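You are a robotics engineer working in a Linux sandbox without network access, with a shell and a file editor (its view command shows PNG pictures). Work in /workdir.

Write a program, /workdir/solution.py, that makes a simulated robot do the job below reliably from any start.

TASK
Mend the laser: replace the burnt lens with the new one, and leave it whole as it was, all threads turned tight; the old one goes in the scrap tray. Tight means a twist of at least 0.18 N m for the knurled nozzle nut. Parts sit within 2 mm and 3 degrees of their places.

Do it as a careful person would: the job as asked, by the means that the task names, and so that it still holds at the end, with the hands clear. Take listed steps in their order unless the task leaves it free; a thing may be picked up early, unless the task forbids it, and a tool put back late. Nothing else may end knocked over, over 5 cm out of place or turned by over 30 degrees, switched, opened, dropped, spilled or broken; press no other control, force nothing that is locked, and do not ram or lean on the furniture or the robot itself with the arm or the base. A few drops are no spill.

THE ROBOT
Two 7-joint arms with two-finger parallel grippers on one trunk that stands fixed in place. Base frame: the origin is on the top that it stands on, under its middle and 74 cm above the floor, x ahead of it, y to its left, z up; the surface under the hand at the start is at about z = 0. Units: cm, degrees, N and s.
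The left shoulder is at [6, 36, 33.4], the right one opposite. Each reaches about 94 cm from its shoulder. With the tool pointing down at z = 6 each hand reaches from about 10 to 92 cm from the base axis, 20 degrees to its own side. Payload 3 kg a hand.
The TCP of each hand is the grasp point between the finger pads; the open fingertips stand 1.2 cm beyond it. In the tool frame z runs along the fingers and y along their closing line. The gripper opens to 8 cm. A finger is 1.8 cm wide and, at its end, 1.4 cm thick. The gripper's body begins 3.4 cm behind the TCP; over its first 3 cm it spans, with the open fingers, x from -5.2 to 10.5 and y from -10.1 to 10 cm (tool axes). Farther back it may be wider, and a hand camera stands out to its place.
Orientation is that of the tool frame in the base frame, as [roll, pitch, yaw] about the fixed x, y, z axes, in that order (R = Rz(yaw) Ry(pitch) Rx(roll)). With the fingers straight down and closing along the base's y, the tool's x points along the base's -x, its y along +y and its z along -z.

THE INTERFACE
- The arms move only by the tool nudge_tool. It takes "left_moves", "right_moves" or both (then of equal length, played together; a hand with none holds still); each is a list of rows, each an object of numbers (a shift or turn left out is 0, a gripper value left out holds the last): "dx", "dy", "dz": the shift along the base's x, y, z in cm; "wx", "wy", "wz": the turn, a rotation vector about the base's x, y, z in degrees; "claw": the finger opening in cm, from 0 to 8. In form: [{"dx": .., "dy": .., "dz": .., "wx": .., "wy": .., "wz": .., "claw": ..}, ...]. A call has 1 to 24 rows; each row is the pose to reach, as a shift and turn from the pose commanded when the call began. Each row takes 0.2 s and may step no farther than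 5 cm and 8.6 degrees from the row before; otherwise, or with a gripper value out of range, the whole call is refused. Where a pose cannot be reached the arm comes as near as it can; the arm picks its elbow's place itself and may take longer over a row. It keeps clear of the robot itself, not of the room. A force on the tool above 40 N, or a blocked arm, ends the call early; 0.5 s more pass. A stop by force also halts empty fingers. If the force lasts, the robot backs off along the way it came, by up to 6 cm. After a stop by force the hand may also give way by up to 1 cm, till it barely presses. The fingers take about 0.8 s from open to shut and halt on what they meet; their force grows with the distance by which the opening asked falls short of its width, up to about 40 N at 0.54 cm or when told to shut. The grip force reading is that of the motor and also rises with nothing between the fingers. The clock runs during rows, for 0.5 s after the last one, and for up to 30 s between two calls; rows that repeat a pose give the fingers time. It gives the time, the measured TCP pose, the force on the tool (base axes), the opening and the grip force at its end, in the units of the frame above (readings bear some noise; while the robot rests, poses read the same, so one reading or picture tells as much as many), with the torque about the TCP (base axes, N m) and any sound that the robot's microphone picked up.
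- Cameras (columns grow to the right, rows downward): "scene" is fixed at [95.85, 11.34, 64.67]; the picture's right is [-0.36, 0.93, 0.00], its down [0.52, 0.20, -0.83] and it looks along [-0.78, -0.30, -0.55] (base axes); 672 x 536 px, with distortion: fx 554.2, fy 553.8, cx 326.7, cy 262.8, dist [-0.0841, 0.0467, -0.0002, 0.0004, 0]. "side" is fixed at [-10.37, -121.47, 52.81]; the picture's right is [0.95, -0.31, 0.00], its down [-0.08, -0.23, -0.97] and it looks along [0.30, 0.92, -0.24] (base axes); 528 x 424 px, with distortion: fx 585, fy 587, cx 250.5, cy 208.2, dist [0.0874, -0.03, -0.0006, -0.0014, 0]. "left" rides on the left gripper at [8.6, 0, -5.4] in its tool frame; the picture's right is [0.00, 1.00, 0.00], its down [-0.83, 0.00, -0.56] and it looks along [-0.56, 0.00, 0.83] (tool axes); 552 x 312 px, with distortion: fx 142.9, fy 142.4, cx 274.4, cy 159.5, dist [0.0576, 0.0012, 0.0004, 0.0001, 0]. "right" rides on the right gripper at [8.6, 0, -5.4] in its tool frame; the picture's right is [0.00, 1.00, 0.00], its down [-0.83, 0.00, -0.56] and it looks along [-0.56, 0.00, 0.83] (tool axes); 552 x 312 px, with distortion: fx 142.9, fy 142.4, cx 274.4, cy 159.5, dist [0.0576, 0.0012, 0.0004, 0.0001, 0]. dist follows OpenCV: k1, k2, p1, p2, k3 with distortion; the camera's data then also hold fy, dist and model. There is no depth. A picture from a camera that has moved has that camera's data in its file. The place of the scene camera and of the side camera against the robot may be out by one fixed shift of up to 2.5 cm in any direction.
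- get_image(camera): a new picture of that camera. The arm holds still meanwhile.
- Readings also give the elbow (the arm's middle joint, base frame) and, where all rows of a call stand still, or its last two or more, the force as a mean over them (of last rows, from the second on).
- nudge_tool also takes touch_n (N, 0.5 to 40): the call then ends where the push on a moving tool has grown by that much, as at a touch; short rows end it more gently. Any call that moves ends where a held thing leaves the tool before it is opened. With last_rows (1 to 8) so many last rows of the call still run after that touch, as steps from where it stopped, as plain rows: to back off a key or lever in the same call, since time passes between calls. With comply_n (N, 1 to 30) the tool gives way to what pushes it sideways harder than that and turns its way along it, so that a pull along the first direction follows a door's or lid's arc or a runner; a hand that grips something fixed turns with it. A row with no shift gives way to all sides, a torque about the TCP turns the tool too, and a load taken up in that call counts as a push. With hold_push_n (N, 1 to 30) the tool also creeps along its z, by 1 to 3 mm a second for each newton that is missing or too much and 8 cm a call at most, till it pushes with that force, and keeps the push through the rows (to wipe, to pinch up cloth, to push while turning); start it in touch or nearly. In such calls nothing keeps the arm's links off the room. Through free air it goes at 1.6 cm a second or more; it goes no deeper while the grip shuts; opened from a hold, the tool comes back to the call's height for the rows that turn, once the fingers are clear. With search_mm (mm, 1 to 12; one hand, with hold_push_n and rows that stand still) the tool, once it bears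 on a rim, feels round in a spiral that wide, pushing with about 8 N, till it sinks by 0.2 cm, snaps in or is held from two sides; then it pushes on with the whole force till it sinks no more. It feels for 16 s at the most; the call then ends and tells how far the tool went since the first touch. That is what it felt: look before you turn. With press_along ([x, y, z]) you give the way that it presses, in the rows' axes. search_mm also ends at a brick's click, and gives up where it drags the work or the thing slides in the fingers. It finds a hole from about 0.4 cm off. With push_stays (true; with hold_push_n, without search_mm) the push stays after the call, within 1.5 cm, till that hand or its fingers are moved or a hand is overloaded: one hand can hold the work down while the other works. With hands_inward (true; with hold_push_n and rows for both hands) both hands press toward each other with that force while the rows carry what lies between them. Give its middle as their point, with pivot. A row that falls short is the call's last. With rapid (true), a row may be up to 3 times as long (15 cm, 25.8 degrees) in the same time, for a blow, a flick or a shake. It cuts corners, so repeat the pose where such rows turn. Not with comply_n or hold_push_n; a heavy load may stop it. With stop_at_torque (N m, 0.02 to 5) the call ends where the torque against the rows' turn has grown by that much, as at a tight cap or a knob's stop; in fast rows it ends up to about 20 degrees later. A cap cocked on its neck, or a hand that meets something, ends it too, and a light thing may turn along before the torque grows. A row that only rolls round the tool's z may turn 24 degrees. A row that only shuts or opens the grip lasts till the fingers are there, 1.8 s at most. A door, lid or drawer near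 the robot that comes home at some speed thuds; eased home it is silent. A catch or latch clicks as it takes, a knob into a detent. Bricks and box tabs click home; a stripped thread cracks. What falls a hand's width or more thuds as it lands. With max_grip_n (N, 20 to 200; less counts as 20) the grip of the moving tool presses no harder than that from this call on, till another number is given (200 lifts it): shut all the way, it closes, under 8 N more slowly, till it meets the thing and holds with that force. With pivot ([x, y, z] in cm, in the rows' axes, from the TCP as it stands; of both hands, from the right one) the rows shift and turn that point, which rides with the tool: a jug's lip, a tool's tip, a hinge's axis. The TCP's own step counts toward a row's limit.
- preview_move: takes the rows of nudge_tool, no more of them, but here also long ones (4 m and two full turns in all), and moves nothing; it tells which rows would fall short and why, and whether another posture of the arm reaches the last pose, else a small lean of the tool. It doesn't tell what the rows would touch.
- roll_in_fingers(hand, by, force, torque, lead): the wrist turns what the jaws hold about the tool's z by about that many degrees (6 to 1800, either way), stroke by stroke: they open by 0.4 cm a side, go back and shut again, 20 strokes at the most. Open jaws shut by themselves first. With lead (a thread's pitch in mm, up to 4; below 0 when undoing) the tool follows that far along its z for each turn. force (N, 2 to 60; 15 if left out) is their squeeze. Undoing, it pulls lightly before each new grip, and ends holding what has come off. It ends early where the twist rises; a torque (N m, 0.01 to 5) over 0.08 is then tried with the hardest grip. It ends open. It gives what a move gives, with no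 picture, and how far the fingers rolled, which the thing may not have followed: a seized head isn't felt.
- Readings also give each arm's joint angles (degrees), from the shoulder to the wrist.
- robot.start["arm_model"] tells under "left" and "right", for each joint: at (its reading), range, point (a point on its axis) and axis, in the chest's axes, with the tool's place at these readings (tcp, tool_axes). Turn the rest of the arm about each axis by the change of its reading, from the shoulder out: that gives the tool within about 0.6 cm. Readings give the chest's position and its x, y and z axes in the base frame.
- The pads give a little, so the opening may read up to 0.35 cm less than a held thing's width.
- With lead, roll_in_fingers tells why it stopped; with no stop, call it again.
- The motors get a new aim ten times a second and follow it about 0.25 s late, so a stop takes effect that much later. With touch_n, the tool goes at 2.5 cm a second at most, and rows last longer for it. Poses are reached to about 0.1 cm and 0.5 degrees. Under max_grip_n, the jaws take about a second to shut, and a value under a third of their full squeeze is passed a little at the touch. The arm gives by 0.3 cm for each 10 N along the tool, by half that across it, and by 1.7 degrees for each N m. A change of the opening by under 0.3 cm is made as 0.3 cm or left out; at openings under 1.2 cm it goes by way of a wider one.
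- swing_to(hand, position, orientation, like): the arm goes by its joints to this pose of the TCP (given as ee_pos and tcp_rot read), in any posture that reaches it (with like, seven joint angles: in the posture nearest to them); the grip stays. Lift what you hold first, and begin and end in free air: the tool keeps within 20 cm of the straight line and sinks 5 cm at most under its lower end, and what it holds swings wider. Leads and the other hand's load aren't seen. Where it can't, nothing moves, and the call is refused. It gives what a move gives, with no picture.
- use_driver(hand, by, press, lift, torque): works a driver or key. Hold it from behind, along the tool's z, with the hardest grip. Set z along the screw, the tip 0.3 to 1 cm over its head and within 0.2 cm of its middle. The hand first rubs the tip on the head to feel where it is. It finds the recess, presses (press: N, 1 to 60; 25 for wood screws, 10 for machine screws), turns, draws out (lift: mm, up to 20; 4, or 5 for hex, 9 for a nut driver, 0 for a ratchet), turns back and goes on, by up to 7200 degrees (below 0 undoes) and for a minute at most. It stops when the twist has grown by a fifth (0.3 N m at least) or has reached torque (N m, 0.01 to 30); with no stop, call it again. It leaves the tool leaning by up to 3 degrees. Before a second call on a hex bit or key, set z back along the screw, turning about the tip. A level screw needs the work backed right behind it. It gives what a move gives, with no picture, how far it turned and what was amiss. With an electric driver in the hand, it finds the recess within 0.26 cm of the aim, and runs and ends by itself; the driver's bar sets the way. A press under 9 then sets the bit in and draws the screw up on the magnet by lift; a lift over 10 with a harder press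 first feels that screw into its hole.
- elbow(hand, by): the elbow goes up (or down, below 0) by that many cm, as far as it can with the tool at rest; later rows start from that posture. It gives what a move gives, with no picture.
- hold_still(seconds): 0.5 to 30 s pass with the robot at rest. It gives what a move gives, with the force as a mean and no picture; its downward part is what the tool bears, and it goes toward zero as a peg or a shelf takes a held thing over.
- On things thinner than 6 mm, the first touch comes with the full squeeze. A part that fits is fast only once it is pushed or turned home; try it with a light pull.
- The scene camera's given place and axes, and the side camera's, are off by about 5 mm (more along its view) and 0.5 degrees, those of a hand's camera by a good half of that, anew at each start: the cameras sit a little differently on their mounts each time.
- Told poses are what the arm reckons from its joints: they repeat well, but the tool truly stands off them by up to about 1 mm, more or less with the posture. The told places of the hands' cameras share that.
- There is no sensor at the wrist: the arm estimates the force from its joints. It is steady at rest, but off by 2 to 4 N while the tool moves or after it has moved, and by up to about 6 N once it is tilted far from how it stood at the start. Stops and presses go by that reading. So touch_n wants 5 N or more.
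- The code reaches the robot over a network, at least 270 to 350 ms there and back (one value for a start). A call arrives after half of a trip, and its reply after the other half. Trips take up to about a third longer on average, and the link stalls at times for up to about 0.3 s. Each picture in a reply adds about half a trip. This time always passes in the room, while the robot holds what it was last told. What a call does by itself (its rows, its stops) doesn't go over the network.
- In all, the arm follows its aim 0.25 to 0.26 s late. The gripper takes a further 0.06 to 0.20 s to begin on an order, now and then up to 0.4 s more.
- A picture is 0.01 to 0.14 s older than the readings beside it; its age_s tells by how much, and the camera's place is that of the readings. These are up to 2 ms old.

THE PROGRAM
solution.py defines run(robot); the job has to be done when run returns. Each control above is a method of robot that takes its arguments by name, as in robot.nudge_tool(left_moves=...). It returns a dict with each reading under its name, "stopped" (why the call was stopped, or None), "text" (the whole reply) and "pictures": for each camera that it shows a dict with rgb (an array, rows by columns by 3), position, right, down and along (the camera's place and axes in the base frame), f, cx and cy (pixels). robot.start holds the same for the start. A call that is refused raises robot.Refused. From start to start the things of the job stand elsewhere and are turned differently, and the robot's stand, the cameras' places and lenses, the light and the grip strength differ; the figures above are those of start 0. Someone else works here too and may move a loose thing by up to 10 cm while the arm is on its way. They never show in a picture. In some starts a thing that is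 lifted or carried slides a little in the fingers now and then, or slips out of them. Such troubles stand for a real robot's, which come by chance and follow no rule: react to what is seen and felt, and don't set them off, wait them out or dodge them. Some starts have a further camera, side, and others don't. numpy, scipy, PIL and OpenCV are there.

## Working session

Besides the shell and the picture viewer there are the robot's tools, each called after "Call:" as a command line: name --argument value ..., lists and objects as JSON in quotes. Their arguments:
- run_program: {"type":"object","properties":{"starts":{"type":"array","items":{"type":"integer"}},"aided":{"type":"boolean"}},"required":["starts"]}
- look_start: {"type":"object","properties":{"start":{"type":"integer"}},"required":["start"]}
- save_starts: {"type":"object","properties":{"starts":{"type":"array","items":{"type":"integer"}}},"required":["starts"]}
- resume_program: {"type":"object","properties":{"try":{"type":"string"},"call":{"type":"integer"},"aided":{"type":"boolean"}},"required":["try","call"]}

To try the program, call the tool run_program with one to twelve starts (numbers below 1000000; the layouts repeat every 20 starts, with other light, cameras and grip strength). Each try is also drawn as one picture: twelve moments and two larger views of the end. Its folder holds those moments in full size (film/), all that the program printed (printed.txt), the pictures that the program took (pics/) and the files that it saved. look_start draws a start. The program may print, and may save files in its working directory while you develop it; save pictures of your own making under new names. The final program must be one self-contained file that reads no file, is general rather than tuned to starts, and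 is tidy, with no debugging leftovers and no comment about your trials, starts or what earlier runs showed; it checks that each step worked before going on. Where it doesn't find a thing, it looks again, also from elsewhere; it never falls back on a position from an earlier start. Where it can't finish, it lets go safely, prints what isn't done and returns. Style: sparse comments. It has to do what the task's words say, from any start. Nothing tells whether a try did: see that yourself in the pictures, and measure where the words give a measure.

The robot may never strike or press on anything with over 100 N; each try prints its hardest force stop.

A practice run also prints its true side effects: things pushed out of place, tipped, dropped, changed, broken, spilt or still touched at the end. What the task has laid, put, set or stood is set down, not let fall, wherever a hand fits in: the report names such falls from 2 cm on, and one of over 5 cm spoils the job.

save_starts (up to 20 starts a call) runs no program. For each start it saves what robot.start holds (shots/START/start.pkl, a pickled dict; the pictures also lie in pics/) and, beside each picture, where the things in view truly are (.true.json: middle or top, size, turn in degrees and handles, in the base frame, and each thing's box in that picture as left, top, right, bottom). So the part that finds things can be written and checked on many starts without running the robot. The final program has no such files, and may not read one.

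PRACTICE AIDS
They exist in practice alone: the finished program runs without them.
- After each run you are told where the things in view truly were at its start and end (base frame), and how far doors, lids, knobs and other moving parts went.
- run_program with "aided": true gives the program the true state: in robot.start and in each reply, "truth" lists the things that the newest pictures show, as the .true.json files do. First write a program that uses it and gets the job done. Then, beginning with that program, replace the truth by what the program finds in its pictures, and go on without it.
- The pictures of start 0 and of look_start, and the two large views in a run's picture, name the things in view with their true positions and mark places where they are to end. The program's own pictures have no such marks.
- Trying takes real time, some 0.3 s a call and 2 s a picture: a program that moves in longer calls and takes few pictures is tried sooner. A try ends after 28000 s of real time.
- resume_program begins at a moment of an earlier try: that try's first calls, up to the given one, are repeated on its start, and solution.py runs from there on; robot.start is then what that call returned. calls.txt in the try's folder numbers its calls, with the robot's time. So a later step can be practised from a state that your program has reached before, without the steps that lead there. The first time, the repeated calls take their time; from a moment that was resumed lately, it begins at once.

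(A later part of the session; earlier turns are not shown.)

```bash
cd /workdir; cat src/b_shapes.py src/c_vision.py
```

```text
# ---------------------------------------------------------------- shapes

class Solid:
    def contains(self, P, grow=0.0):
        return self.overshoot(P).max(-1) < grow

    def distance(self, P):
        q = self.overshoot(P)
        return norm(np.maximum(q, 0), axis=-1) + np.minimum(q.max(-1), 0)


class Box(Solid):
    def __init__(self, lo, hi, edges="top"):
        self.lo, self.hi, self.edges = np.minimum(lo, hi), np.maximum(lo, hi), edges

    def overshoot(self, P):
        return np.maximum(self.lo - P, P - self.hi)

    def skin(self, spacing):
        P = grid(*(np.linspace(a, b, int((b - a) / spacing) + 2) for a, b in zip(self.lo, self.hi)))
        return P[~self.contains(P, -0.01)]

    def outline(self, eye, edges):
        """Points and tangents along the rims."""
        for z in [self.hi[2]] * ("top" in edges) + [self.lo[2]] * ("bottom" in edges):
            for k in (0, 1):
                along = np.arange(self.lo[k] + 0.4, self.hi[k] - 0.3, 0.3)
                for side in (self.lo, self.hi):
                    P = np.tile([side[0], side[1], z], (len(along), 1)).astype(float)
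                    P[:, k] = along
                    yield P, np.tile(np.eye(3)[k], (len(along), 1))


class Round(Solid):
    """An upright cylinder or cone, with an optional bore."""

    def __init__(self, z0, z1, r0, r1=None, y=0.0, bore=0.0, edges=ALL_EDGES):
        self.z0, self.z1, self.r0, self.r1 = z0, z1, r0, r0 if r1 is None else r1
        self.y, self.bore, self.edges = y, bore, edges
        self.lo, self.hi = np.array([-r0, y - r0, z0]), np.array([r0, y + r0, z1])

    def radius(self, z):
        return np.interp(z, (self.z0, self.z1), (self.r0, self.r1))

    def overshoot(self, P):
        z = P[..., 2]
        return np.stack([np.hypot(P[..., 0], P[..., 1] - self.y) - self.radius(z),
                         np.maximum(self.z0 - z, z - self.z1)], -1)

    def skin(self, spacing):
        return np.vstack([circle(self.radius(z), z, int(6.3 * self.r0 / spacing) + 6, self.y)
                          for z in np.linspace(self.z0, self.z1, int((self.z1 - self.z0) / spacing) + 2)])

    def outline(self, eye, edges):
        rims = [(self.r1, self.z1), (self.bore, self.z1)] * ("top" in edges)
        rims += [(self.r0, self.z0), (self.bore, self.z0)] * ("bottom" in edges)
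        for r, z in rims:
            if r:
                P = circle(r, z, int(14 + 24 * r), self.y)
                yield P, np.c_[self.y - P[:, 1], P[:, 0], np.zeros(len(P))] / r
        slope = (self.r1 - self.r0) / (self.z1 - self.z0)
        cos = (self.r0 + slope * (eye[2] - self.z0)) / np.hypot(eye[0], eye[1] - self.y)
        if "sides" in edges and abs(cos) < 0.9:
            h = np.arange(0.2, self.z1 - self.z0 - 0.1, 0.2)[:, None]
            for a in np.arctan2(eye[1] - self.y, eye[0]) + np.arccos(cos) * np.array([1, -1]):
                out = np.array([np.cos(a), np.sin(a), 0])
                up = slope * out + (0, 0, 1)
                yield self.r0 * out + (0, self.y, self.z0) + h * up, np.tile(up, (len(h), 1))


def skin(solids, spacing=1.2):
    return np.vstack([solid.skin(spacing) for solid in solids])


def distance_to(things, points):
    """The signed distance of points from things given as (kind, pose)."""
    return np.min([solid.distance(apply(inv(T), points)) for kind, T in things for solid in kind.solids], 0)


class Kind:
    """A kind of thing: its solids and its look as (colour, points).

    A loose part is gripped by its waist, with the TCP at grip_z when it stands. Its look is given
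    about the waist, and tilts are the ways in which it may come to lie.
    """

    def __init__(self, solids, look, width=0.0, waist=0.0, grip_z=0.0, tilts=(0,)):
        self.solids, self.look, self.width = solids, look, width
        self.waist, self.grip_z, self.tilts = waist, grip_z, tilts
        self.height = max(s.hi[2] for s in solids)
        self.round = all(isinstance(s, Round) for s in solids)


def patch(colour, inner, outer):
    return [(colour, circle(inner, 0.3, 8)), ("not " + colour, circle(outer, 0, 12))]


NUT = Kind([Round(0, 0.65, 0.75, edges=""), Round(0.65, 1.62, 1.28, edges="bottom sides"),
            Round(1.4, 1.62, 1.24, bore=0.35, edges="top")],
           patch("black", 0.7, 2.2), 2.6, 1.1, 1.6, (0, 44, 90, 180))
RING = Kind([Round(0, 0.6, 2.05, bore=1.5, edges=""), Round(0.6, 1.7, 2.6, bore=1.5)],
            patch("blue", 2.05, 3.8), 5.2, 1.15, 2.0, (0, 45, 90, 180))
CELL = [Round(0, 1.9, 2.6, bore=2.1, edges="top sides")]
LENS = Kind(CELL, patch("glass", 1.2, 3.2) + [("steel", circle(2.35, 0.8, 12))], 5.2, 0.95, 1.97, (0, 30, 90))
BURNT = Kind(CELL, patch("soot", 1.2, 3.6), 5.2, 0.95, 1.97, (0, 30, 90))
PLATE = Kind([Box((-2.7, -6.9, 0), (2.7, 6.9, 0.8)), Round(0.8, 3.1, 1.57, edges="sides"),
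              Round(3.1, 6.03, 1.57, 0.63, edges="top sides")],
             patch("copper", 0.8, 4.0), 3.2, 2.6, 2.9, (0, 112))
TRAY = Kind([Box((5.1 * s, -6.5, 0), (5.5 * s, 6.5, 2.8)) for s in (-1, 1)]
            + [Box((-5.5, 6.1 * s, 0), (5.5, 6.5 * s, 2.8)) for s in (-1, 1)]
            + [Box((-5.5, -6.5, 0), (5.5, 6.5, TRAY_FLOOR), "")],
            [("red", grid((-4.6, -2, 2, 4.6), (-5.6, -2, 2, 5.6), 2.6)),
             ("table", np.r_[grid((-6.8, 6.8), (-5, 0, 5), 2), grid((-4, 0, 4), (-7.8, 7.8), 2)])])
BODY = Kind([Box((-6, -10, 0), (6, 10, 0.8)), Box((-4, -7, 0), (4, 7, 6), ""),
             Box((-3.2, -8.2, 0), (3.2, 8.2, 4), ""), Box((4, -1.9, 0), (11.7, 1.9, 5.2), ""),
             Round(6, 6.6, 3.25, edges="")]
            + [Round(6, STUD_TOP, 0.5, y=y, edges="") for y in STUD_YS], [])
HEAD = Kind(BODY.solids + [Round(6, 9, 2.6, edges="")],
            [("copper", circle(0.7, 12.5, 8)),
             ("dim", np.vstack([circle(0.8, 11.4, 8, y) for y in STUD_YS])),
             ("steel", grid((-2.1, 2.1), (-3.6, -2.6, 2.6, 3.6), 9.8)),
             ("steel", grid((-5.3, 5.3), (-9.3, 9.3), 0.8)),
             ("yellow", grid((10.4, 11), (-0.4, 0.4), 3.6))])
PLATE_PLACE = pose((0, 0, PLATE_Z))
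NUT_PLACES = [pose((0, y, NUT_Z)) for y in STUD_YS]
WHOLE_HEAD = [(HEAD, np.eye(4)), (PLATE, PLATE_PLACE)] + [(NUT, p) for p in NUT_PLACES]


def fingers(opening):
    y = opening / 2
    return [box for s in (-1, 1) for box in (
        Box((-0.95, s * (y - 0.05), -1.0), (0.95, s * (y + 1.45), 1.2)),
        Box((-1.05, s * (y + 0.3), -2.0), (1.05, s * (y + 2.2), -0.4)),
        Box((-1.1, s * (y + 0.3), -3.4), (1.1, s * (y + 2.7), -1.6)))]


PALM = [Box((-3.2, -10.2, -12), (3.2, 10.2, -3.4)), Box((-5.3, -2.2, -9), (0, 2.2, -4.5))]
HAND_CAMERA = [Box((6.8, -1.8, -9), (11, 1.8, -4.5)), Box((3, -1, -12), (9, 1, -7))]
HAND_SKIN = np.r_[skin(PALM + HAND_CAMERA), skin([Round(-30, -12, 6.5)], 3)]
WRIST_SKIN = np.r_[skin([Round(-24, 6, 7.2)], 3), apply(pose(turn=(90, 0, 0)), skin([Round(-13, 13, 5.5)], 3))]


# ---------------------------------------------------------------- seeing

def ramp(v, zero, one):
    return np.clip((v - zero) / (one - zero), 0, 1)


def camera_pose(picture):
    T = np.eye(4)
    T[:3] = np.array([picture[k] for k in ("right", "down", "along", "position")]).T
    return T


class Camera:
    """A hand camera: its told place on the tool, the error of that, and the table's colour in it."""

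    def __init__(self, mount):
        self.mount = mount
        self.error = np.zeros(6)
        self.table = None


class View:
    def __init__(self, picture, camera, opening):
        self.camera, self.opening = camera, opening
        self.told = camera_pose(picture)
        self.tool = self.told @ inv(camera.mount)
        self.focal = np.array([picture["f"], picture.get("fy", picture["f"])])
        self.centre = np.array([picture["cx"], picture["cy"]])
        self.dist = picture.get("dist", np.zeros(5))
        self.rgb = cv2.GaussianBlur(picture["rgb"].astype(np.float32), (0, 0), 0.7)
        self.size = np.array(self.rgb.shape[1::-1])
        self.open = self._unhidden()
        self.colours = self._colours()

    def frame(self):
        return self.told @ pose(self.camera.error[:3], self.camera.error[3:])

    def project(self, points):
        c = apply(inv(self.frame()), points)
        x, y = np.moveaxis(c[..., :2] / np.maximum(c[..., 2:], 1e-3), -1, 0).clip(-4, 4)
        k1, k2, p1, p2, k3 = self.dist
        r2 = x * x + y * y
        g = 1 + r2 * (k1 + r2 * (k2 + r2 * k3))
        u = x * g + 2 * p1 * x * y + p2 * (r2 + 2 * x * x)
        v = y * g + 2 * p2 * x * y + p1 * (r2 + 2 * y * y)
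        return np.where(c[..., 2:] > 0.5, np.stack([u, v], -1) * self.focal + self.centre, -99)

    def sample(self, image, points):
        """The image's values at these points, and which of them are in sight."""
        uv = np.rint(self.project(points)).astype(int)
        u, v = np.moveaxis(np.clip(uv, 0, self.size - 1), -1, 0)
        return image[v, u], self.open[v, u]

    def _unhidden(self):
        mask = np.zeros(self.rgb.shape[:2], np.uint8)
        mask[3:int(0.87 * self.size[1]), 3:-3] = 1
        for box in fingers(self.opening):
            corners = self.project(apply(self.tool, grid(*zip(box.lo, box.hi))))
            cv2.fillConvexPoly(mask, cv2.convexHull(np.rint(corners).astype(np.int32)), 0)
        return cv2.erode(mask, np.ones((5, 5), np.uint8)) > 0

    def _colours(self):
        """Soft colour classes, taken relative to the table top."""
        log = np.log(self.rgb + 6)
        f = np.dstack([log[..., 0] - log[..., 1], log[..., 2] - log[..., 1], log[..., 1]])
        if self.camera.table is None:
            values, seen = self.sample(f, grid(np.arange(5, 50, 1.5), np.arange(-35, 35, 1.5), 0))
            close = norm(values[seen, None, :2] - values[seen, :2], axis=-1) < 0.08
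            self.camera.table = np.median(values[seen][close[close.sum(1).argmax()]], axis=0)
        alike = self.open & (norm((f - self.camera.table)[..., :2], axis=-1) < 0.13)
        table = np.median(f[alike], axis=0) if alike.mean() > 0.05 else self.camera.table
        red, blue, light = np.moveaxis(f - table, -1, 0)
        grey = ramp(red, 0.08, 0.2) * ramp(red, 0.8, 0.6) * ramp(abs(blue + 0.02), 0.28, 0.18)
        colours = {
            "table": ramp(abs(red), 0.19, 0.11) * ramp(abs(blue), 0.13, 0.07)
            * ramp(light, -1.2, -0.8) * ramp(light, 0.45, 0.3),
            "steel": grey * ramp(light, -0.45, -0.05),
            "dim": ramp(light, 0.1, -0.5),
            "black": ramp(light, -0.45, -0.8) * ramp(red, 0.6, 0.45) * ramp(blue, 0.3, 0.18),
            "glass": ramp(blue - 0.15 * red, 0.04, 0.1) * ramp(blue, 0.4, 0.25) * ramp(light, -0.7, -0.4),
            "soot": ramp(red, 0.3, 0.4) * ramp(red, 1.0, 0.8) * ramp(blue, -0.035, -0.08)
            * ramp(light, 0.3, 0.0),
            "blue": ramp(blue, 0.25, 0.45),
            "red": ramp(red, 0.9, 1.2) * ramp(blue, -0.3, -0.15),
            "copper": ramp(red, 0.35, 0.5) * ramp(blue, -0.1, -0.22) * ramp(blue, -0.9, -0.7),
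            "yellow": ramp(blue, -0.2, -0.5),
        }
        return {**colours, **{"not " + name: 1 - image for name, image in colours.items()}}

    def nearest_edges(self, uv, normal, reach):
        """Offsets along the normals to the most telling edge, and its weight."""
        steps = np.arange(-reach - 1, reach + 1.01, 0.5)
        at = (uv[:, None] + steps[:, None] * normal[:, None]).astype(np.float32)
        profile = cv2.remap(self.rgb, at[..., 0], at[..., 1], cv2.INTER_CUBIC,
                            borderMode=cv2.BORDER_REPLICATE)
        g = norm(profile[:, 2:] - profile[:, :-2], axis=-1)
        peaks = (g[:, 1:-1] >= g[:, :-2]) & (g[:, 1:-1] > g[:, 2:])
        merit = peaks * np.sqrt(g[:, 1:-1]) * np.exp(-(steps[2:-2] / reach) ** 2)
        k, rows = merit.argmax(1), np.arange(len(uv))
        a, b, c = g[rows, k], g[rows, k + 1], g[rows, k + 2]
        offset = steps[k + 2] + 0.25 * (c - a) / np.maximum(2 * b - a - c, 1e-3)
        return offset.clip(-reach, reach), peaks[rows, k] * ramp(b, 3, 20)


def likeness(views, look, centres, yaw=0.0):
    """How well the pictures match a look placed at each centre, from 0 to 1."""
    scores = []
    for colour, points in look:
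        P = centres[:, None] + apply(upright((0, 0, 0), yaw), points)
        total, count = 0.0, 0.0
        for view in views:
            values, seen = view.sample(view.colours[colour], P)
            total, count = total + (values * seen).mean(1), count + seen.mean(1)
        scores.append(total / np.maximum(count, 0.75))
    return np.prod(np.array(scores) + 0.02, axis=0) ** (1 / len(scores))


def search(views, kind, around, radius):
    """The best upright pose of the head or the tray near a point, and its likeness."""
    offsets = np.arange(-radius, radius + 0.01, 0.4)
    centres = grid(around[0] + offsets, around[1] + offsets, 0)
    colour, points = kind.look[0]
    centres = centres[np.argsort(-likeness(views, [(colour, points[::2])], centres))[:1200]]
    turns = np.arange(0, 360, 4)
    scores = np.array([likeness(views, kind.look, centres, yaw) for yaw in turns])
    i, j = np.nonzero(scores >= scores.max() - 0.02)
    best = np.unravel_index(scores.argmax(), scores.shape)
    near = (norm(centres[j] - centres[best[1]], axis=1) < 2) & (abs(i - best[0]) < 4)
    return upright(centres[j[near]].mean(0), turns[i[near]].mean()), scores.max()


def patches(views, kind, centres):
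    """Where among centres a part of this kind seems to lie, the likeliest place first."""
    scores = likeness(views, kind.look, centres) if views else np.zeros(0)
    while scores.max(initial=0) > 0.45:
        apart = norm(centres - centres[scores.argmax()], axis=1)
        yield centres[(apart < 1.5) & (scores > scores.max() - 0.05)].mean(0)
        scores[apart < 4] = 0


def visible_outline(view, pieces, T, others):
    """Outline points and tangents, in the frame T, of pieces given as (kind, pose in T)."""
    eye = view.frame()[:3, 3]
    points, tangents = [], []
    for kind, place in pieces:
        fallen = tilt_of(T @ place) > 25
        for solid in kind.solids:
            for P, D in solid.outline(apply(inv(T @ place), eye), ALL_EDGES if fallen else solid.edges):
                points.append(apply(place, P))
                tangents.append(D @ place[:3, :3].T)
    points, tangents = np.vstack(points), np.vstack(tangents)
    P = apply(T, points)
    seen = view.sample(view.open, P)[1]
    rays = (eye - P) / norm(eye - P, axis=1, keepdims=True)
    marched = P[:, None] + np.r_[0.15:2:0.15, 2:18:0.4][:, None] * rays[:, None]
    for kind, place in [(k, T @ p) for k, p in pieces] + list(others):
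        Q = apply(inv(place), marched)
        lo, hi = Q.min(0), Q.max(0)
        for solid in kind.solids:
            steps = np.all((hi > solid.lo) & (lo < solid.hi), axis=1)
            seen &= ~solid.contains(Q[:, steps], -0.02).any(1)
    return points[seen], tangents[seen]


Fit = namedtuple("Fit", "pose support")
ON_TABLE, LOOSE = (1, 1, 1e-3, 1e-3, 1e-3, 10), (1, 1, 1, 20, 20, 20)


def fit(views, pieces, start, slack=ON_TABLE, others=(), calibrate=False, reaches=(5, 3, 2, 1.5, 1.5)):
    """Move a model until its outline lies on the pictures' edges.

    slack gives the expected error of start along and about its own axes. With calibrate the
    camera's mounting error is solved for as well.
    """
    camera = views[0].camera
    spread = np.r_[slack, (0.3, 0.3, 0.3, 0.4, 0.4, 0.4) if calibrate else ()]
    x = np.r_[np.zeros(6), camera.error if calibrate else ()]

    def placed(x):
        if calibrate:
            camera.error = x[6:]
        return start @ pose(x[:3], x[3:6])

    for reach in reaches:
        T, matches = placed(x), []
        for view in views:
            P, D = visible_outline(view, pieces, T, others)
            if len(P):
                uv = view.project(apply(T, P))
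                normal = (view.project(apply(T, P + 0.02 * D)) - uv)[:, ::-1] * (1, -1)
                normal /= norm(normal, axis=1, keepdims=True) + 1e-9
                offset, weight = view.nearest_edges(uv, normal, reach)
                matches.append((view, P, normal, uv + offset[:, None] * normal, weight))
        if sum(len(m[1]) for m in matches) < 12:
            return Fit(start, 0.0)
        weight = np.concatenate([m[4] for m in matches])

        def misses(x):
            T = placed(x)
            return np.concatenate([((view.project(apply(T, P)) - edge) * normal).sum(1)
                                   for view, P, normal, edge, _ in matches])

        r = misses(x)
        J = np.array([misses(x + 1e-3 * e) - r for e in np.eye(len(x))]).T / 1e-3
        step = np.zeros(len(x))
        for _ in range(8):
            w = weight / (1 + ((r + J @ step) / (0.3 * reach)) ** 2)
            H = J.T @ (J * w[:, None]) + np.diag(spread ** -2.0)
            step = -np.linalg.solve(H, J.T @ (w * r) + x / spread ** 2)
        x = x + step
    return Fit(placed(x), np.mean((abs(misses(x)) < 0.8) & (weight > 0.1)))


def fit_lying(views, kind, centre, things):
    """The pose of a part that lies near centre, any way up, on the table or on things."""
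    points = skin(kind.solids, 0.5)

    def attempt(place, start, slack, **options):
        frame, support = fit(views, [(kind, place)], start, slack, **options)
        P = apply(frame @ place, points)
        gap = min(P[:, 2].min(), distance_to(things, P).min())
        support *= gap > -0.6
        merit = support - 0.6 * np.clip(abs(gap) - 0.2, 0, 0.5) + 0.08 * (slack is ON_TABLE)
        return merit, support, place, frame, slack

    rough = []
    for tilt in kind.tilts:
        place = pose(turn=(0, tilt, 0)) @ pose((0, 0, -kind.waist))
        lying = np.r_[centre[:2], -apply(place, points)[:, 2].min()]
        symmetric = kind.round and tilt % 180 == 0
        starts = [(centre + (0, 0, dz), LOOSE) for dz in ((-1, 0, 1) if symmetric else (0,))]
        starts += [(lying, ON_TABLE)] * bool(centre[2] < 5)
        for yaw in [0] if symmetric else np.arange(0, 360, 45 if kind.round else 22.5):
            rough += [attempt(place, upright(at, yaw), slack, reaches=(7, 5, 3, 2)) for at, slack in starts]
    fine = [attempt(*a[2:], others=things, reaches=(3, 2, 1.5, 1.5))
            for a in sorted(rough, key=lambda a: a[0])[-6:]]
    _, support, place, frame, _ = max(fine, key=lambda a: a[0])
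    return Fit(frame @ place, support)
```

```bash
cd /workdir; cat src/d_room.py src/e_arm.py
```

```text
# ---------------------------------------------------------------- free space

class Room:
    """Where the table is bare, and how far any point is from the things on it."""

    CELL, FAR, TALLEST = 0.5, 3.0, 27.0
    CORNER, SHAPE = np.array([-15.0, -75.0, 0.0]), (180, 256, 68)
    LEFT_LIMIT = 52.0  # a wall may stand just beyond the left shoulder
    NEAR_SIDE = 45.0  # a camera farther out may see in under things that lean back

    def __init__(self):
        self.bare = np.zeros(self.SHAPE[:2], bool)
        self.axes = [c + self.CELL * np.arange(n) for c, n in zip(self.CORNER, self.SHAPE)]
        self.leeway = None
        self.distance = self.wary_distance = np.broadcast_to(self.axes[2] - self.TALLEST, self.SHAPE)

    def note(self, view):
        floor = grid(self.axes[0], self.axes[1], 0)
        table, seen = view.sample(view.colours["table"], floor)
        eye = view.frame()[:3, 3]
        steep = norm(floor[:, :2] - eye[:2], axis=1) < 2.2 * eye[2]
        if eye[0] < self.NEAR_SIDE:
            self.bare |= ((table > 0.5) & seen & steep).reshape(self.bare.shape)

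    def build(self, things, explained):
        """things are obstacles; whatever else hides the table, explained aside, is taken as a mound.

        The table behind a broad thing does not count as free.
        In the wary map the mounds ahead of the robot are broader and steep at their left and right.
        """
        known = np.full(self.SHAPE, self.FAR, np.float32)
        covered = np.zeros(self.SHAPE[:2], bool)
        for (kind, T), in_the_way in [(t, True) for t in things] + [(t, False) for t in explained]:
            P = apply(T, skin(kind.solids))
            near = [np.nonzero((a > lo - self.FAR) & (a < hi + self.FAR))[0]
                    for a, lo, hi in zip(self.axes, P.min(0), P.max(0))]
            d = distance_to([(kind, T)], grid(*(a[i] for a, i in zip(self.axes, near))))
            d = d.reshape([len(i) for i in near])
            covered[np.ix_(*near[:2])] |= (d < 0.2).any(2)
            if in_the_way:
                known[np.ix_(*near)] = np.minimum(known[np.ix_(*near)], d)
        spread = ndimage.distance_transform_edt
        level = self.bare | (spread(~covered) * self.CELL < 1.6)
        labels = ndimage.label(ndimage.binary_opening(level, iterations=2))[0]
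        unknown = ndimage.binary_opening(labels != np.bincount(labels.ravel())[1:].argmax() + 1)
        ahead = self.axes[0][:, None] > 20
        unknown |= np.maximum.accumulate(ndimage.binary_opening(unknown & ahead, np.ones((6, 56))))
        self.leeway = (spread(~unknown) - spread(unknown)) * self.CELL
        self.distance = np.minimum(np.minimum(known, self.mounds(self.leeway)),
                                   self.LEFT_LIMIT - self.axes[1][:, None])
        broad = ndimage.maximum_filter(unknown & ahead, (1, 13))
        leeway = (spread(~broad) - spread(broad, sampling=(1, 6))) * self.CELL
        self.wary_distance = np.minimum(self.distance, self.mounds(leeway))

    def mounds(self, leeway):
        s, z = leeway[..., None], self.axes[2]
        return np.maximum(np.maximum(s, z - self.TALLEST), (z - 2.5 + 1.8 * s) / np.hypot(1, 1.8))

    def lookup(self, field, points):
        index = np.moveaxis((points - self.CORNER) / self.CELL, -1, 0)[:field.ndim]
        return ndimage.map_coordinates(field, index, order=1, mode="nearest")

    def clearance(self, points, wary=False):
        """The least distance over the last axis of points."""
        return self.lookup(self.wary_distance if wary else self.distance, points).min(-1)

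    def deep_in_mound(self, points):
        return self.lookup(self.leeway, points) < -3.5


# ---------------------------------------------------------------- arms

class Mishap(Exception):
    """A step went wrong in a way that another attempt may mend."""


class Hemmed(Mishap):
    """The arm itself, not its hand, kept a move from being made."""


class GiveUp(Exception):
    pass


class Arm:
    REST = {"left": (62, 28, 48), "right": (19, -82, 38)}
    EASY_TWIST = {"left": 12, "right": 0}  # of the upper arm; keeps the left elbow off the wall
    STROKE, ROLL_STEP = 285.0, 23.9
    SHOULDER_Z, UPPER_ARM, FOREARM, ELBOW_KINK = 33.4, 32.7, 39.3, 0.21
    WRIST_BACK, WRIST_ASIDE = 20.7, 8.8

    def __init__(self, robot, side, readings):
        self.robot, self.side, self.readings = robot, side, readings
        model = robot.start["arm_model"][side]
        self.base = np.array(model["point"][0][:2]) + robot.start["chest position"][:2]
        self.wrist_range = model["range"][6]
        self.wrist_sign = -np.sign(np.dot(model["axis"][6], model["tool_axes"][2]))
        self.bias, self.bias_samples = np.zeros(3), []
        self.camera = Camera(inv(self.tool) @ camera_pose(robot.start["pictures"][side]))
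        self.part = self.held = self.width = self.stopped = None
        self.blocked_at = []

    def reading(self, name):
        return self.readings[f"{self.side}_{name}"]

    @property
    def tool(self):
        turn = Rotation.from_euler("xyz", self.reading("tcp_rot"), degrees=True)
        return pose(self.bias + self.reading("ee_pos"), turn.as_rotvec(degrees=True))

    @property
    def opening(self):
        return self.reading("grip_width")

    def holding(self):
        return self.part is not None and abs(self.opening - self.width) < 0.5

    def holds_squarely(self):
        """Whether the fingers close across the waist of the part, at right angles to its axis."""
        return abs(self.held[1, 2]) < 0.27 and abs(self.width - self.part.kind.width) < 0.35

    def holds_upright(self):
        return self.holds_squarely() and tilt_of(self.held) > 174 and norm(self.held[:2, 3]) < 0.5

    def call(self, name, **arguments):
        reply = getattr(self.robot, name)(**arguments)
        self.readings.update(reply)
        self.stopped = reply["stopped"]
        if self.part and not self.holding():
            raise Mishap(f"the {self.part.name} slipped")

    def nudge(self, rows, **options):
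        self.call("nudge_tool", **{f"{self.side}_moves": rows}, **options)

    def look(self):
        picture = self.robot.get_image(camera=self.side)["pictures"][self.side]
        self.learn_bias(np.array(picture["position"]))
        return View(picture, self.camera, self.opening)

    def learn_bias(self, eye):
        """Split the camera's told place into its mount and a steady bias of the pose readings."""
        self.bias_samples.append(np.c_[np.eye(3), self.tool[:3, :3], eye - self.reading("ee_pos")])
        rows = np.vstack(self.bias_samples + [0.1 * np.eye(3, 7)])
        x = np.linalg.lstsq(rows[:, :6], rows[:, 6], rcond=None)[0]
        self.bias, self.camera.mount[:3, 3] = x[:3], x[3:]

    def close(self):
        self.nudge([{"claw": 0}], max_grip_n=200)

    def open(self, width):
        self.part = self.held = None
        self.nudge([{"claw": width}])

    def spread(self, width):
        if abs(self.opening - width) > 0.3:
            self.open(width)

    def straighten(self):
        """Undo, with the tool at rest, the twist that turning the hand leaves in the upper arm."""
        twist = np.inf
        while True:
            like = np.array(self.reading("joint angles"))
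            before, twist = twist, like[2] - self.EASY_TWIST[self.side]
            if not 18 < abs(twist) < abs(before) - 5:
                return
            like[[0, 2]] += np.clip(twist, -30, 30) * np.array([1, -1])
            try:
                self.call("swing_to", hand=self.side, position=self.tool[:3, 3].tolist(),
                          orientation=list(self.reading("tcp_rot")), like=like.tolist())
            except self.robot.Refused:
                return

    def radius(self, points):
        return norm(np.asarray(points)[..., :2] - self.base, axis=-1)

    def bearing(self, point):
        return np.degrees(np.arctan2(point[1] - self.base[1], point[0] - self.base[0]))

    def within_reach(self, point):
        """The nearest point on the same bearing where the elbow stays ahead of the shoulder."""
        least = np.interp(point[2], (8, 20, 30, 40), (32, 39, 45, 48))
        radius = self.radius(point)
        return np.r_[self.base + (point[:2] - self.base) * np.clip(radius, least, 70) / radius, point[2]]

    def wrist_at(self, T):
        """The wrist's frame (z along the forearm, y along its hinge) and bend for the tool at T."""
        axis = T[:3, 2]
        centre = flange = T[:3, 3] - self.WRIST_BACK * axis
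        for _ in range(3):
            out, rise = self.radius(centre), centre[2] - self.SHOULDER_Z
            span = np.hypot(out, rise)
            sag = (span ** 2 + self.FOREARM ** 2 - self.UPPER_ARM ** 2) / (2 * span * self.FOREARM)
            pitch = np.arctan2(rise, out) - np.arccos(min(sag, 1)) - self.ELBOW_KINK
            frame = upright(centre, self.bearing(centre)) @ pose(turn=(0, 90 - np.degrees(pitch), 0))
            aside = np.cross(axis, frame[:3, 1])
            centre = flange - self.WRIST_ASIDE * aside / norm(aside)
        x, _, z = axis @ frame[:3, :3]
        return frame, np.degrees(np.arctan2(x, z))

    def wrist_turn(self, goal):
        """The turn about the vertical that leads to goal, and the wrist's room to spare there."""
        turn = wrap(yaw_of(goal) - yaw_of(self.tool)) + np.array([0, -360, 360])
        swing = wrap(self.bearing(goal[:3, 3]) - self.bearing(self.tool[:3, 3]))
        angle = self.reading("joint angles")[6] + self.wrist_sign * (turn - swing)
        spare = np.minimum(angle - self.wrist_range[0], self.wrist_range[1] - angle)
        return turn[spare.argmax()], spare.max()

    def line(self, goal, step, start=None, turn_step=8.0):
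        """Poses on the way to goal, which runs evenly in radius, bearing and height."""
        start = self.tool if start is None else start
        yaw = wrap(yaw_of(goal) - yaw_of(start))
        if abs(yaw) > 10:
            yaw = self.wrist_turn(goal)[0] - self.wrist_turn(start)[0]
        rest = turn_between(start, upright((0, 0, 0), -yaw) @ goal)
        a, b = (np.array([self.radius(T[:3, 3]), np.radians(self.bearing(T[:3, 3])), T[2, 3]])
                for T in (start, goal))
        length = norm((b - a) * (1, max(a[0], b[0]), 1))
        n = int(max(length / step, (abs(yaw) + norm(rest)) / turn_step)) + 1
        poses = []
        for f in np.arange(1, n + 1) / n:
            radius, angle, height = a + f * (b - a)
            T = upright((0, 0, 0), f * yaw) @ pose(turn=f * rest) @ start
            T[:3, 3] = np.r_[self.base + radius * np.array([np.cos(angle), np.sin(angle)]), height]
            poses.append(T)
        return poses

    @staticmethod
    def rows(start, poses):
        rows, last = [], np.zeros(3)
        for T in poses:
            turn = turn_between(start, T)
            other_way = turn * (1 - 360 / max(norm(turn), 1e-6))
            last = min(turn, other_way, key=lambda t: norm(t - last))
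            values = np.r_[T[:3, 3] - start[:3, 3], last].tolist()
            rows.append(dict(zip(("dx", "dy", "dz", "wx", "wy", "wz"), values)))
        return rows

    def can_follow(self, waypoints):
        poses = [self.tool]
        for T in waypoints:
            poses += self.line(T, 15, poses[-1], 60)
        reply = self.robot.preview_move(**{f"{self.side}_moves": self.rows(poses[0], poses[1:25])})
        return "fall short" not in reply["text"]

    def slide(self, goal, step=4.0, **options):
        """Go straight toward goal, as far as nothing stops the hand."""
        poses = [self.tool] + self.line(goal, step) + [goal] * (1 + (step > 1))
        for i in range(0, len(poses) - 1, 20):
            self.nudge(self.rows(poses[i], poses[i + 1:i + 21]), **options)
            if self.stopped:
                return

    def miss(self, goal):
        return norm(goal[:3, 3] - self.tool[:3, 3]) + 0.1 * norm(turn_between(self.tool, goal))

    def move(self, goal, step=4.0, **options):
        for _ in range(2):
            self.slide(goal, step, **options)
            if self.miss(goal) < 0.5:
                return
            if "blocked" in (self.stopped or ""):
                self.blocked_at.append(goal)
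                raise Hemmed(f"the {self.side} arm was blocked")
        if self.stopped:
            raise Mishap(f"the {self.side} hand met something")
        raise Hemmed(f"the {self.side} hand fell short")

    def was_blocked_near(self, T):
        return any(norm((T - at)[:3, 3]) < 8 and norm(turn_between(T, at)) < 30 for at in self.blocked_at)

    def fly(self, goal):
        """Move through free air, minding the posture on the way."""
        for T in self.line(goal, 45, turn_step=125):
            self.move(T, 3.0 if self.part else 4.5)
            self.straighten()

    def settle(self, goal, within=0.04):
        for _ in range(4):
            self.slide(goal, 0.5)
            error = self.tool[:3, 3] - goal[:3, 3]
            if norm(error[:2]) < within and norm(turn_between(self.tool, goal)) < 0.5:
                return

    def lower(self, goal, force=6.0, beyond=0.25):
        """Go down gently until something carries the load; gives the height left above goal."""
        for push in (force, force + 3):
            self.slide(raised(goal, -beyond), 0.15, touch_n=push)
            gap = self.tool[2, 3] - goal[2, 3]
            if gap < 0.12:
                break
        return gap

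    def feel_in(self, goal, within_mm):
        self.nudge([{"dz": 0}] * 3, hold_push_n=8, search_mm=within_mm, press_along=[0, 0, -1])
        return self.tool[2, 3] - goal[2, 3]

    @staticmethod
    def roll_rows(angle, rise=0.0, step=ROLL_STEP):
        n = int(abs(angle) / step) + 1
        return [{"wz": float(angle * k / n), "dz": float(rise * k / n)} for k in range(1, n + 1)]

    def roll(self, angle):
        self.nudge(self.roll_rows(angle))

    def swivel(self, angle):
        """Roll in free air."""
        self.roll(angle)
        self.straighten()

    def wind_up_angle(self, way):
        """The roll to where a whole stroke (way 1: anticlockwise from above) can begin."""
        centred = self.wrist_sign * (np.mean(self.wrist_range) - self.reading("joint angles")[6])
        return centred - way * self.STROKE / 2

    def stroke(self, angle, step=ROLL_STEP, **options):
        """Turn a gripped nut along its thread."""
        self.nudge(self.roll_rows(angle, PITCH * angle / 360, step), **options)

    def twist(self):
        """The torque against a clockwise turn."""
        return self.reading("wrist_torque")[2]

    def regrip(self, way, height):
        """Let go of the nut, wind the wrist up and take the nut again at this height."""
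        rows = self.roll_rows(self.wind_up_angle(way), height - self.tool[2, 3])
        self.part = self.held = None
        self.nudge([{"claw": NUT_OPENING}] + rows + [{**rows[-1], "claw": 0}], max_grip_n=200)
        if abs(self.opening - NUT.width) > 0.4:
            raise Mishap("the fingers missed the nut")

    def pulls_free(self, distance):
        start = self.tool
        self.slide(raised(start, distance), 0.15, touch_n=7)
        return self.tool[2, 3] - start[2, 3] > 0.75 * distance
```

```bash
cd /workdir; sed -n 1,400p src/f_job.py
```

```text
# ---------------------------------------------------------------- the job

class Part:
    """A loose thing. place is its pose in the head; pose is where it was last known to be."""

    def __init__(self, name, kind, place=None, entry=0.0):
        self.name, self.kind, self.place, self.entry = name, kind, place, entry
        self.pose = None
        self.fitted = self.astray = False
        self.grips_tried = []
        self.idle_twist = 0.0

    def waist(self):
        return apply(self.pose, (0, 0, self.kind.waist))

    def stands(self):
        return tilt_of(self.pose) < 0.5 and abs(self.pose[2, 3]) < 0.05


class Job:
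    def __init__(self, robot):
        readings = dict(robot.start)
        self.robot = robot
        self.arms = [Arm(robot, side, readings) for side in ("left", "right")]
        self.main, self.arm = self.arms
        self.room = Room()
        self.head = None
        self.nuts = [Part("nozzle nut", NUT, place, STUD_TOP - NUT_Z) for place in NUT_PLACES]
        self.plate = Part("gas nozzle", PLATE, PLATE_PLACE, STUD_TOP - PLATE_Z)
        self.ring = Part("pressure ring", RING, pose((0, 0, RING_Z)), 0.6)
        self.burnt = Part("burnt lens", BURNT, pose((0, 0, LENS_Z)), 0.6)
        self.lens = Part("new lens", LENS, pose((0, 0, LENS_Z)), 0.6)
        self.tray = Part("scrap tray", TRAY)
        self.parts = self.nuts + [self.plate, self.ring, self.burnt, self.lens, self.tray]

    def steps(self):
        """The job as (words, action, part); an action tells whether it is finished."""
        return ([("find the laser head, the new lens and the scrap tray", self.survey, self.lens)]
                + [(f"take off the {part.name}", self.remove, part)
                   for part in self.nuts + [self.plate, self.ring]]
                + [("put the burnt lens in the scrap tray", self.scrap, self.burnt)]
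                + [(f"fit the {part.name}", self.refit, part)
                   for part in [self.lens, self.ring, self.plate] + self.nuts[::-1]]
                + [("check the nuts", self.finish, self.nuts[1])])

    def persist(self, action, part):
        mishaps, upset = [], False
        for _ in range(16):
            try:
                if upset:
                    self.recover(part)
                upset = False
                if action(part):
                    return
            except Mishap as mishap:
                mishaps.append(str(mishap))
                if mishaps.count(str(mishap)) == 5:
                    raise GiveUp(mishap) from None
                print(f"Trying again: {mishap}.")
                upset = True
        raise GiveUp(f"the {part.name} could not be handled")

    # ---- getting about

    def other(self, arm):
        return self.arms[arm is self.arms[0]]

    def use(self, arm):
        """Make arm the working one, with the other out of its way."""
        if arm is not self.arm:
            self.withdraw()
            self.arm = arm

    def withdraw(self):
        rest = Arm.REST[self.arm.side]
        self.map_room()
        self.travel(tool_pose(rest, self.arm.bearing(rest)))

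    def look(self):
        view = self.arm.look()
        self.room.note(view)
        return view

    def obstacles(self, but=None):
        parts = [p for p in self.parts if p.pose is not None and p is not but]
        return [(BODY, self.head)] + [(p.kind, p.pose) for p in parts]

    def map_room(self, but=None):
        if self.head is not None:
            known = but is not None and but.pose is not None
            self.room.build(self.obstacles(but), [(but.kind, but.pose)] if known else [])

    def hand_points(self, opening):
        arm = self.arm
        load = [apply(arm.held, skin(arm.part.kind.solids, 0.6))] if arm.part else []
        return np.vstack([skin(fingers(opening), 0.8), HAND_SKIN] + load)

    def route(self, goal):
        """Waypoints of the lowest clear way to goal: up, across, down."""
        start = self.arm.tool
        points = self.hand_points(self.arm.opening)

        def room(poses, wary):
            return min(self.room.clearance(apply(T, points), wary) for T in poses)

        margin = np.clip(room([start, goal], False) - 0.1, 0.9, 1.6)
        wary_margin = np.clip(room([start, goal], True) - 0.1, -1.0, margin)
        for height in np.arange(min(start[2, 3], goal[2, 3], 33), 33.5):
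            up, over = (raised(T, max(height - T[2, 3], 0)) for T in (start, goal))
            across = [up] + self.arm.line(over, 1.5, up)
            if room(across, False) >= margin and room(across, True) >= wary_margin:
                break
        return [up] * bool(height > start[2, 3]) + [over] + [goal] * bool(height > goal[2, 3])

    def travel(self, goal, detours=2):
        try:
            for T in self.route(goal):
                self.arm.fly(T)
        except Hemmed:
            if not detours or not self.sidestep():
                raise
            self.travel(goal, detours - 1)

    def sidestep(self):
        """Shift the hand to where the arm has more room; False if there is no such place."""
        arm, points = self.arm, self.hand_points(self.arm.opening)
        for T in sorted((pose(shift) @ arm.tool for shift in circle(8, 0, 8)), key=self.awkwardness):
            room = min(self.room.clearance(apply(between, points)) for between in arm.line(T, 1.5))
            if room > 0.8 and arm.can_follow([T, raised(T, 4)]):
                arm.fly(T)
                return True
        return False

    def handiest(self, point, yaws):
        return max((tool_pose(point, yaw) for yaw in yaws), key=lambda T: self.arm.wrist_turn(T)[1])

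    def awkwardness(self, T):
        """How near a pose brings the arm to its limits, the other arm or the middle post."""
        arm = self.arm
        flange, spare = apply(T, (0, 0, -25)), arm.wrist_turn(T)[1]
        if spare < 12 or arm.radius(flange) > 82:
            return np.inf
        wrist, bend = arm.wrist_at(T)
        # Bent backward, the wrist flips over.
        if bend < -8 or (tilt_of(T) < 165 and self.room.clearance(apply(wrist, WRIST_SKIN)) < 0.2):
            return np.inf
        return (0.6 * max(25 - self.other(arm).radius(flange), 0) + 0.02 * max(45 - spare, 0)
                + 0.4 * max(17 - min(norm(flange[:2]), norm(wrist[:2, 3])), 0) + 0.15 * max(4 - bend, 0))

    def first_reachable(self, options, hover, retreat=0):
        """The cheapest of (cost, tool pose, ...) that the arm can get to from above and rise from."""
        tried = []
        for cost, T, *rest in sorted(options, key=lambda option: option[0]):
            if cost == np.inf or len(tried) == 70:
                break
            if not any(alike(T, other) for other in tried) and not self.arm.was_blocked_near(T):
                tried.append(T)
                if self.arm.can_follow(self.route(raised(T, hover)) + [T, raised(T, retreat)]):
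                    return T, *rest
        return None

    # ---- finding things

    def overviews(self, around=None):
        """Pairs of opposite pictures, first over a point and then over the whole bench."""
        arm = self.arm
        places = [(32, 0, 40), (24, -14, 32), (34, 18, 32), (40, -26, 34), (18, 4, 32), (54, 30, 34),
                  (56, -38, 34)]
        if around is not None:
            places.insert(0, (around[0], min(around[1], 36), 31))
        for place in places:
            place = arm.within_reach(np.array(place, float))
            goal = tool_pose(place, arm.bearing(place) + 45 * arm.wrist_sign)
            if arm.can_follow(self.route(goal)):
                self.travel(goal)
                first = self.look()
                arm.swivel(-180 * arm.wrist_sign)
                yield [first, self.look()]

    def close_views(self, part, point):
        """Three pictures from round a point, taken as near as the hand can turn there."""
        arm = self.arm
        self.map_room(part)
        hand = self.hand_points(arm.opening)[::2]
        sweep = np.vstack([apply(tool_pose((0, 0, 0), yaw), hand) for yaw in range(0, 360, 30)])
        shifts = np.vstack([np.zeros((1, 3)), circle(5, 0, 8), circle(10, 0, 8)])
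        options = []
        for shift in shifts:
            for height in np.arange(7, 30, 1.5):
                place = arm.within_reach(point + shift + (0, 0, height))
                if self.room.clearance(place + sweep, wary=True) >= 1.3:
                    goal = tool_pose(place, arm.bearing(place) + 75 * arm.wrist_sign)
                    options.append((height + norm((place - point)[:2]) + 6 * self.awkwardness(goal), goal))
                    break
        for _, goal in sorted(options, key=lambda option: option[0])[:8]:
            turned = [goal @ pose(turn=(0, 0, k * 120 * arm.wrist_sign)) for k in (1, 2)]
            if arm.can_follow(self.route(goal) + turned):
                self.travel(goal)
                views = [self.look()]
                for _ in turned:
                    arm.swivel(-120 * arm.wrist_sign)
                    views.append(self.look())
                return views
        return []

    def resting_places(self, part):
        """Where the waist of a loose part may be: on the table, in the tray or on the head."""
        self.map_room(part)
        table = grid(np.arange(-8, 62, 0.5), np.arange(-70, Room.LEFT_LIMIT - 3, 0.5), part.kind.waist)
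        above = apply(self.head, grid(np.arange(-9, 13, 0.5), np.arange(-11, 11.1, 0.5), np.arange(2, 15)))
        above = above[distance_to(self.obstacles(part), above) < part.kind.waist + 1.8]
        centres = np.r_[table[~self.room.deep_in_mound(table) & (norm(table, axis=1) > 7)], above]
        centres = centres[distance_to(self.obstacles(part), centres) > 0.2]
        for twin in self.nuts if part.kind is NUT else []:
            if twin is not part:
                centres = centres[norm(centres - twin.waist(), axis=1) > 2.3]
        return centres

    def examine(self, part, point, far_views=()):
        """Set the part's pose if a close look shows it near a point."""
        views = self.close_views(part, point) or far_views
        centres = self.resting_places(part)
        centres = centres[norm((centres - point)[:, :2], axis=1) < 5]
        for centre in islice(patches(views, part.kind, centres), 2):
            T, support = fit_lying(views, part.kind, centre, self.obstacles(part))
            if support > 0.53:
                if tilt_of(T) < 4 and abs(T[2, 3]) < 0.25:
                    T = upright(T[:3, 3] * (1, 1, 0), yaw_of(T))
                part.pose, part.fitted = T, False
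                return True
        return False

    def seek(self, part, view_sets):
        examined = []
        for views in view_sets:
            centres = self.resting_places(part)
            points = list(islice(patches(views, part.kind, centres[self.arm.radius(centres) < 78]), 4))
            if part.pose is not None:
                points.sort(key=lambda point: max(norm((point - part.waist())[:2]), 15))
            for point in points:
                if all(norm(point - other) > 2 for other in examined):
                    examined.append(point)
                    if self.examine(part, point, views):
                        return True
        return False

    def hunt(self, part, view_sets=()):
        """Find a loose part with the working hand's camera, or else with the other's."""
        arm, around = self.arm, None if part.pose is None else part.waist()
        if not self.seek(part, chain(view_sets, self.overviews(around))):
            self.use(self.other(arm))
            if not self.seek(part, self.overviews(around)):
                raise GiveUp(f"the {part.name} is nowhere to be seen")
            self.use(arm)

    def follow(self, part):
        """Correct the pose of an upright part from one picture; False if it is not there."""
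        view, kind = self.look(), part.kind
        slack = ON_TABLE[:5] + (1e-3 if kind.round else 5,)
        fits = [fit([view], [(kind, np.eye(4))], pose(shift) @ part.pose, slack, self.obstacles(part))
                for shift in np.r_[np.zeros((1, 3)), circle(0.5, 0, 4)]]
        T, support = max(fits, key=lambda found: found.support)
        if support < 0.55 or norm((T - part.pose)[:3, 3]) > 1.0:
            return False
        part.pose = T
        return True

    def find_tray(self, views):
        T, score = search(views, TRAY, (30, 0), 48)
        if score > 0.6:
            self.tray.pose = T
        return score > 0.6

    def hunt_tray(self):
        around = None if self.tray.pose is None else self.tray.pose[:3, 3]
        if not any(self.find_tray(views) for views in self.overviews(around)):
            raise GiveUp("the scrap tray is nowhere to be seen")

    def survey(self, lens):
        self.use(self.main)
        for views in self.overviews():
            head, score = search(views, HEAD, (30, 0), 48)
            if score > 0.65:
                break
        else:
            raise GiveUp("the laser head is nowhere to be seen")
        self.head = fit(views, WHOLE_HEAD, head, reaches=(3, 2, 1.5)).pose
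        self.note_fitted(self.parts[:5])
        self.main, helper = sorted(self.arms, key=lambda arm: abs(arm.radius(self.head[:3, 3]) - 50))
        self.use(helper)
        self.calibrate(self.close_views(None, apply(self.head, (0, 0, 8))))
        self.use(self.main)
        views += self.measure_head()
        if not self.find_tray(views):
            self.hunt_tray()
        self.hunt(lens, [views])
        return True

    def note_fitted(self, parts):
        for part in parts:
            part.pose, part.fitted = self.head @ part.place, True

    def calibrate(self, views):
        """Opposite views of the head give the camera's mounting error and the head's pose, or None."""
        if views:
            head, support = fit(views, WHOLE_HEAD, self.head, calibrate=True,
                                reaches=(10, 8, 6, 5, 4, 3, 3, 2, 1.5, 1.5))
            if support > 0.68:
                return head
        self.arm.camera.error = np.zeros(6)
        return None

    def measure_head(self):
        arm = self.arm
        self.map_room()
        middle = self.handiest(apply(self.head, (0, 0, 19)), yaw_of(self.head) + np.array([-90, 90]))
        self.travel(middle @ pose(turn=(0, 0, 89)))
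        views = [self.look()]
        for _ in range(2):
            arm.swivel(89)
            views.append(self.look())
        head = self.calibrate(views)
        if head is None:
            raise Mishap("the laser head does not look as expected")
        self.head = head
        self.note_fitted(self.parts[:5])
        arm.open(NUT_OPENING)
        close_up = tool_pose(apply(self.nuts[0].pose, (0, 0, 3.6)), yaw_of(arm.tool))
        arm.move(raised(close_up, 19 - close_up[2, 3]))
        arm.move(close_up, 2.0)
        views.append(arm.look())
        arm.roll(-178)
        views.append(arm.look())
        self.head = fit(views, WHOLE_HEAD, self.head, calibrate=True, reaches=(3, 2, 1.5, 1.5)).pose
        self.note_fitted(self.parts[:5])
        return views[:3]

    def measure_grip(self, part):
        """Update how the part sits in the fingers: most likely it has only slid down, if at all."""
        arm = self.arm
        view = arm.look()
        spin = 1e-3 if part.kind.round else 5
        slid, moved = (fit([view], [(part.kind, arm.held)], view.tool, slack, reaches=(7, 5, 3, 2, 1.5, 1.5))
                       for slack in ((1e-3, 0.15, 0.6, 1e-3, 1e-3, spin), (0.6, 0.15, 0.6, 0.3, 12, spin)))
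        T, support = moved if slid.support < min(0.6, moved.support - 0.15) else slid
        if support < 0.45:
            raise Mishap(f"the {part.name} is not where it should be in the fingers")
        arm.held = inv(view.tool) @ T @ arm.held

    def is_seated(self, part, view):
        place = self.head @ part.place
        slack = (0.3, 0.3, 0.3, 3, 3, 1e-3 if part.kind.round else 3)
        T, support = fit([view], [(part.kind, np.eye(4))], place, slack, self.obstacles(part),
                         reaches=(4, 3, 2, 1.5))
        error = inv(place) @ T
        return support > 0.45 and norm(error[:3, 3]) < 0.3 and tilt_of(error) < 3.5

    # ---- taking things

    def take(self, part, arm):
        """Take a part from wherever it is; False if the other arm had to bring it within reach."""
        if part.fitted:
            self.use(arm)
            self.take_out(part)
            return True
        helper = self.other(arm)
        for taker in (helper, arm) if helper.radius(part.waist()) < 19 else (arm, helper):
            self.use(taker)
            if self.pick_up(part):
                if taker is helper:
                    self.park(part, self.arms)
                return taker is arm
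        raise GiveUp(f"there is no clear way to the {part.name}")

    def remove(self, part):
        return part.stands() or self.take(part, self.main) and self.park(part)

    def refit(self, part):
        return self.take(part, self.main) and self.install(part)

    def recover(self, part):
        arm = self.arm
        if arm.holding():
            arm.slide(raised(arm.tool, 3), 0.5, touch_n=15)
            self.park(part)
            return
        if arm.part:
            part.pose, part.astray = upright(arm.tool[:3, 3] * (1, 1, 0)), True
        elif part.pose is not None and norm(part.waist() - arm.tool[:3, 3]) < 9:
            part.astray = True
        arm.open(max(arm.opening, part.kind.width + 0.65))
        arm.slide(raised(arm.tool, 4), 2.0)
        if part.astray:
            self.find_again(part)
            part.astray = False

    def find_again(self, part):
        arm, seat = self.arm, self.head @ part.place
        if norm((seat - arm.tool)[:2, 3]) < 2 and self.is_seated(part, self.look()):
            self.note_fitted([part])
```

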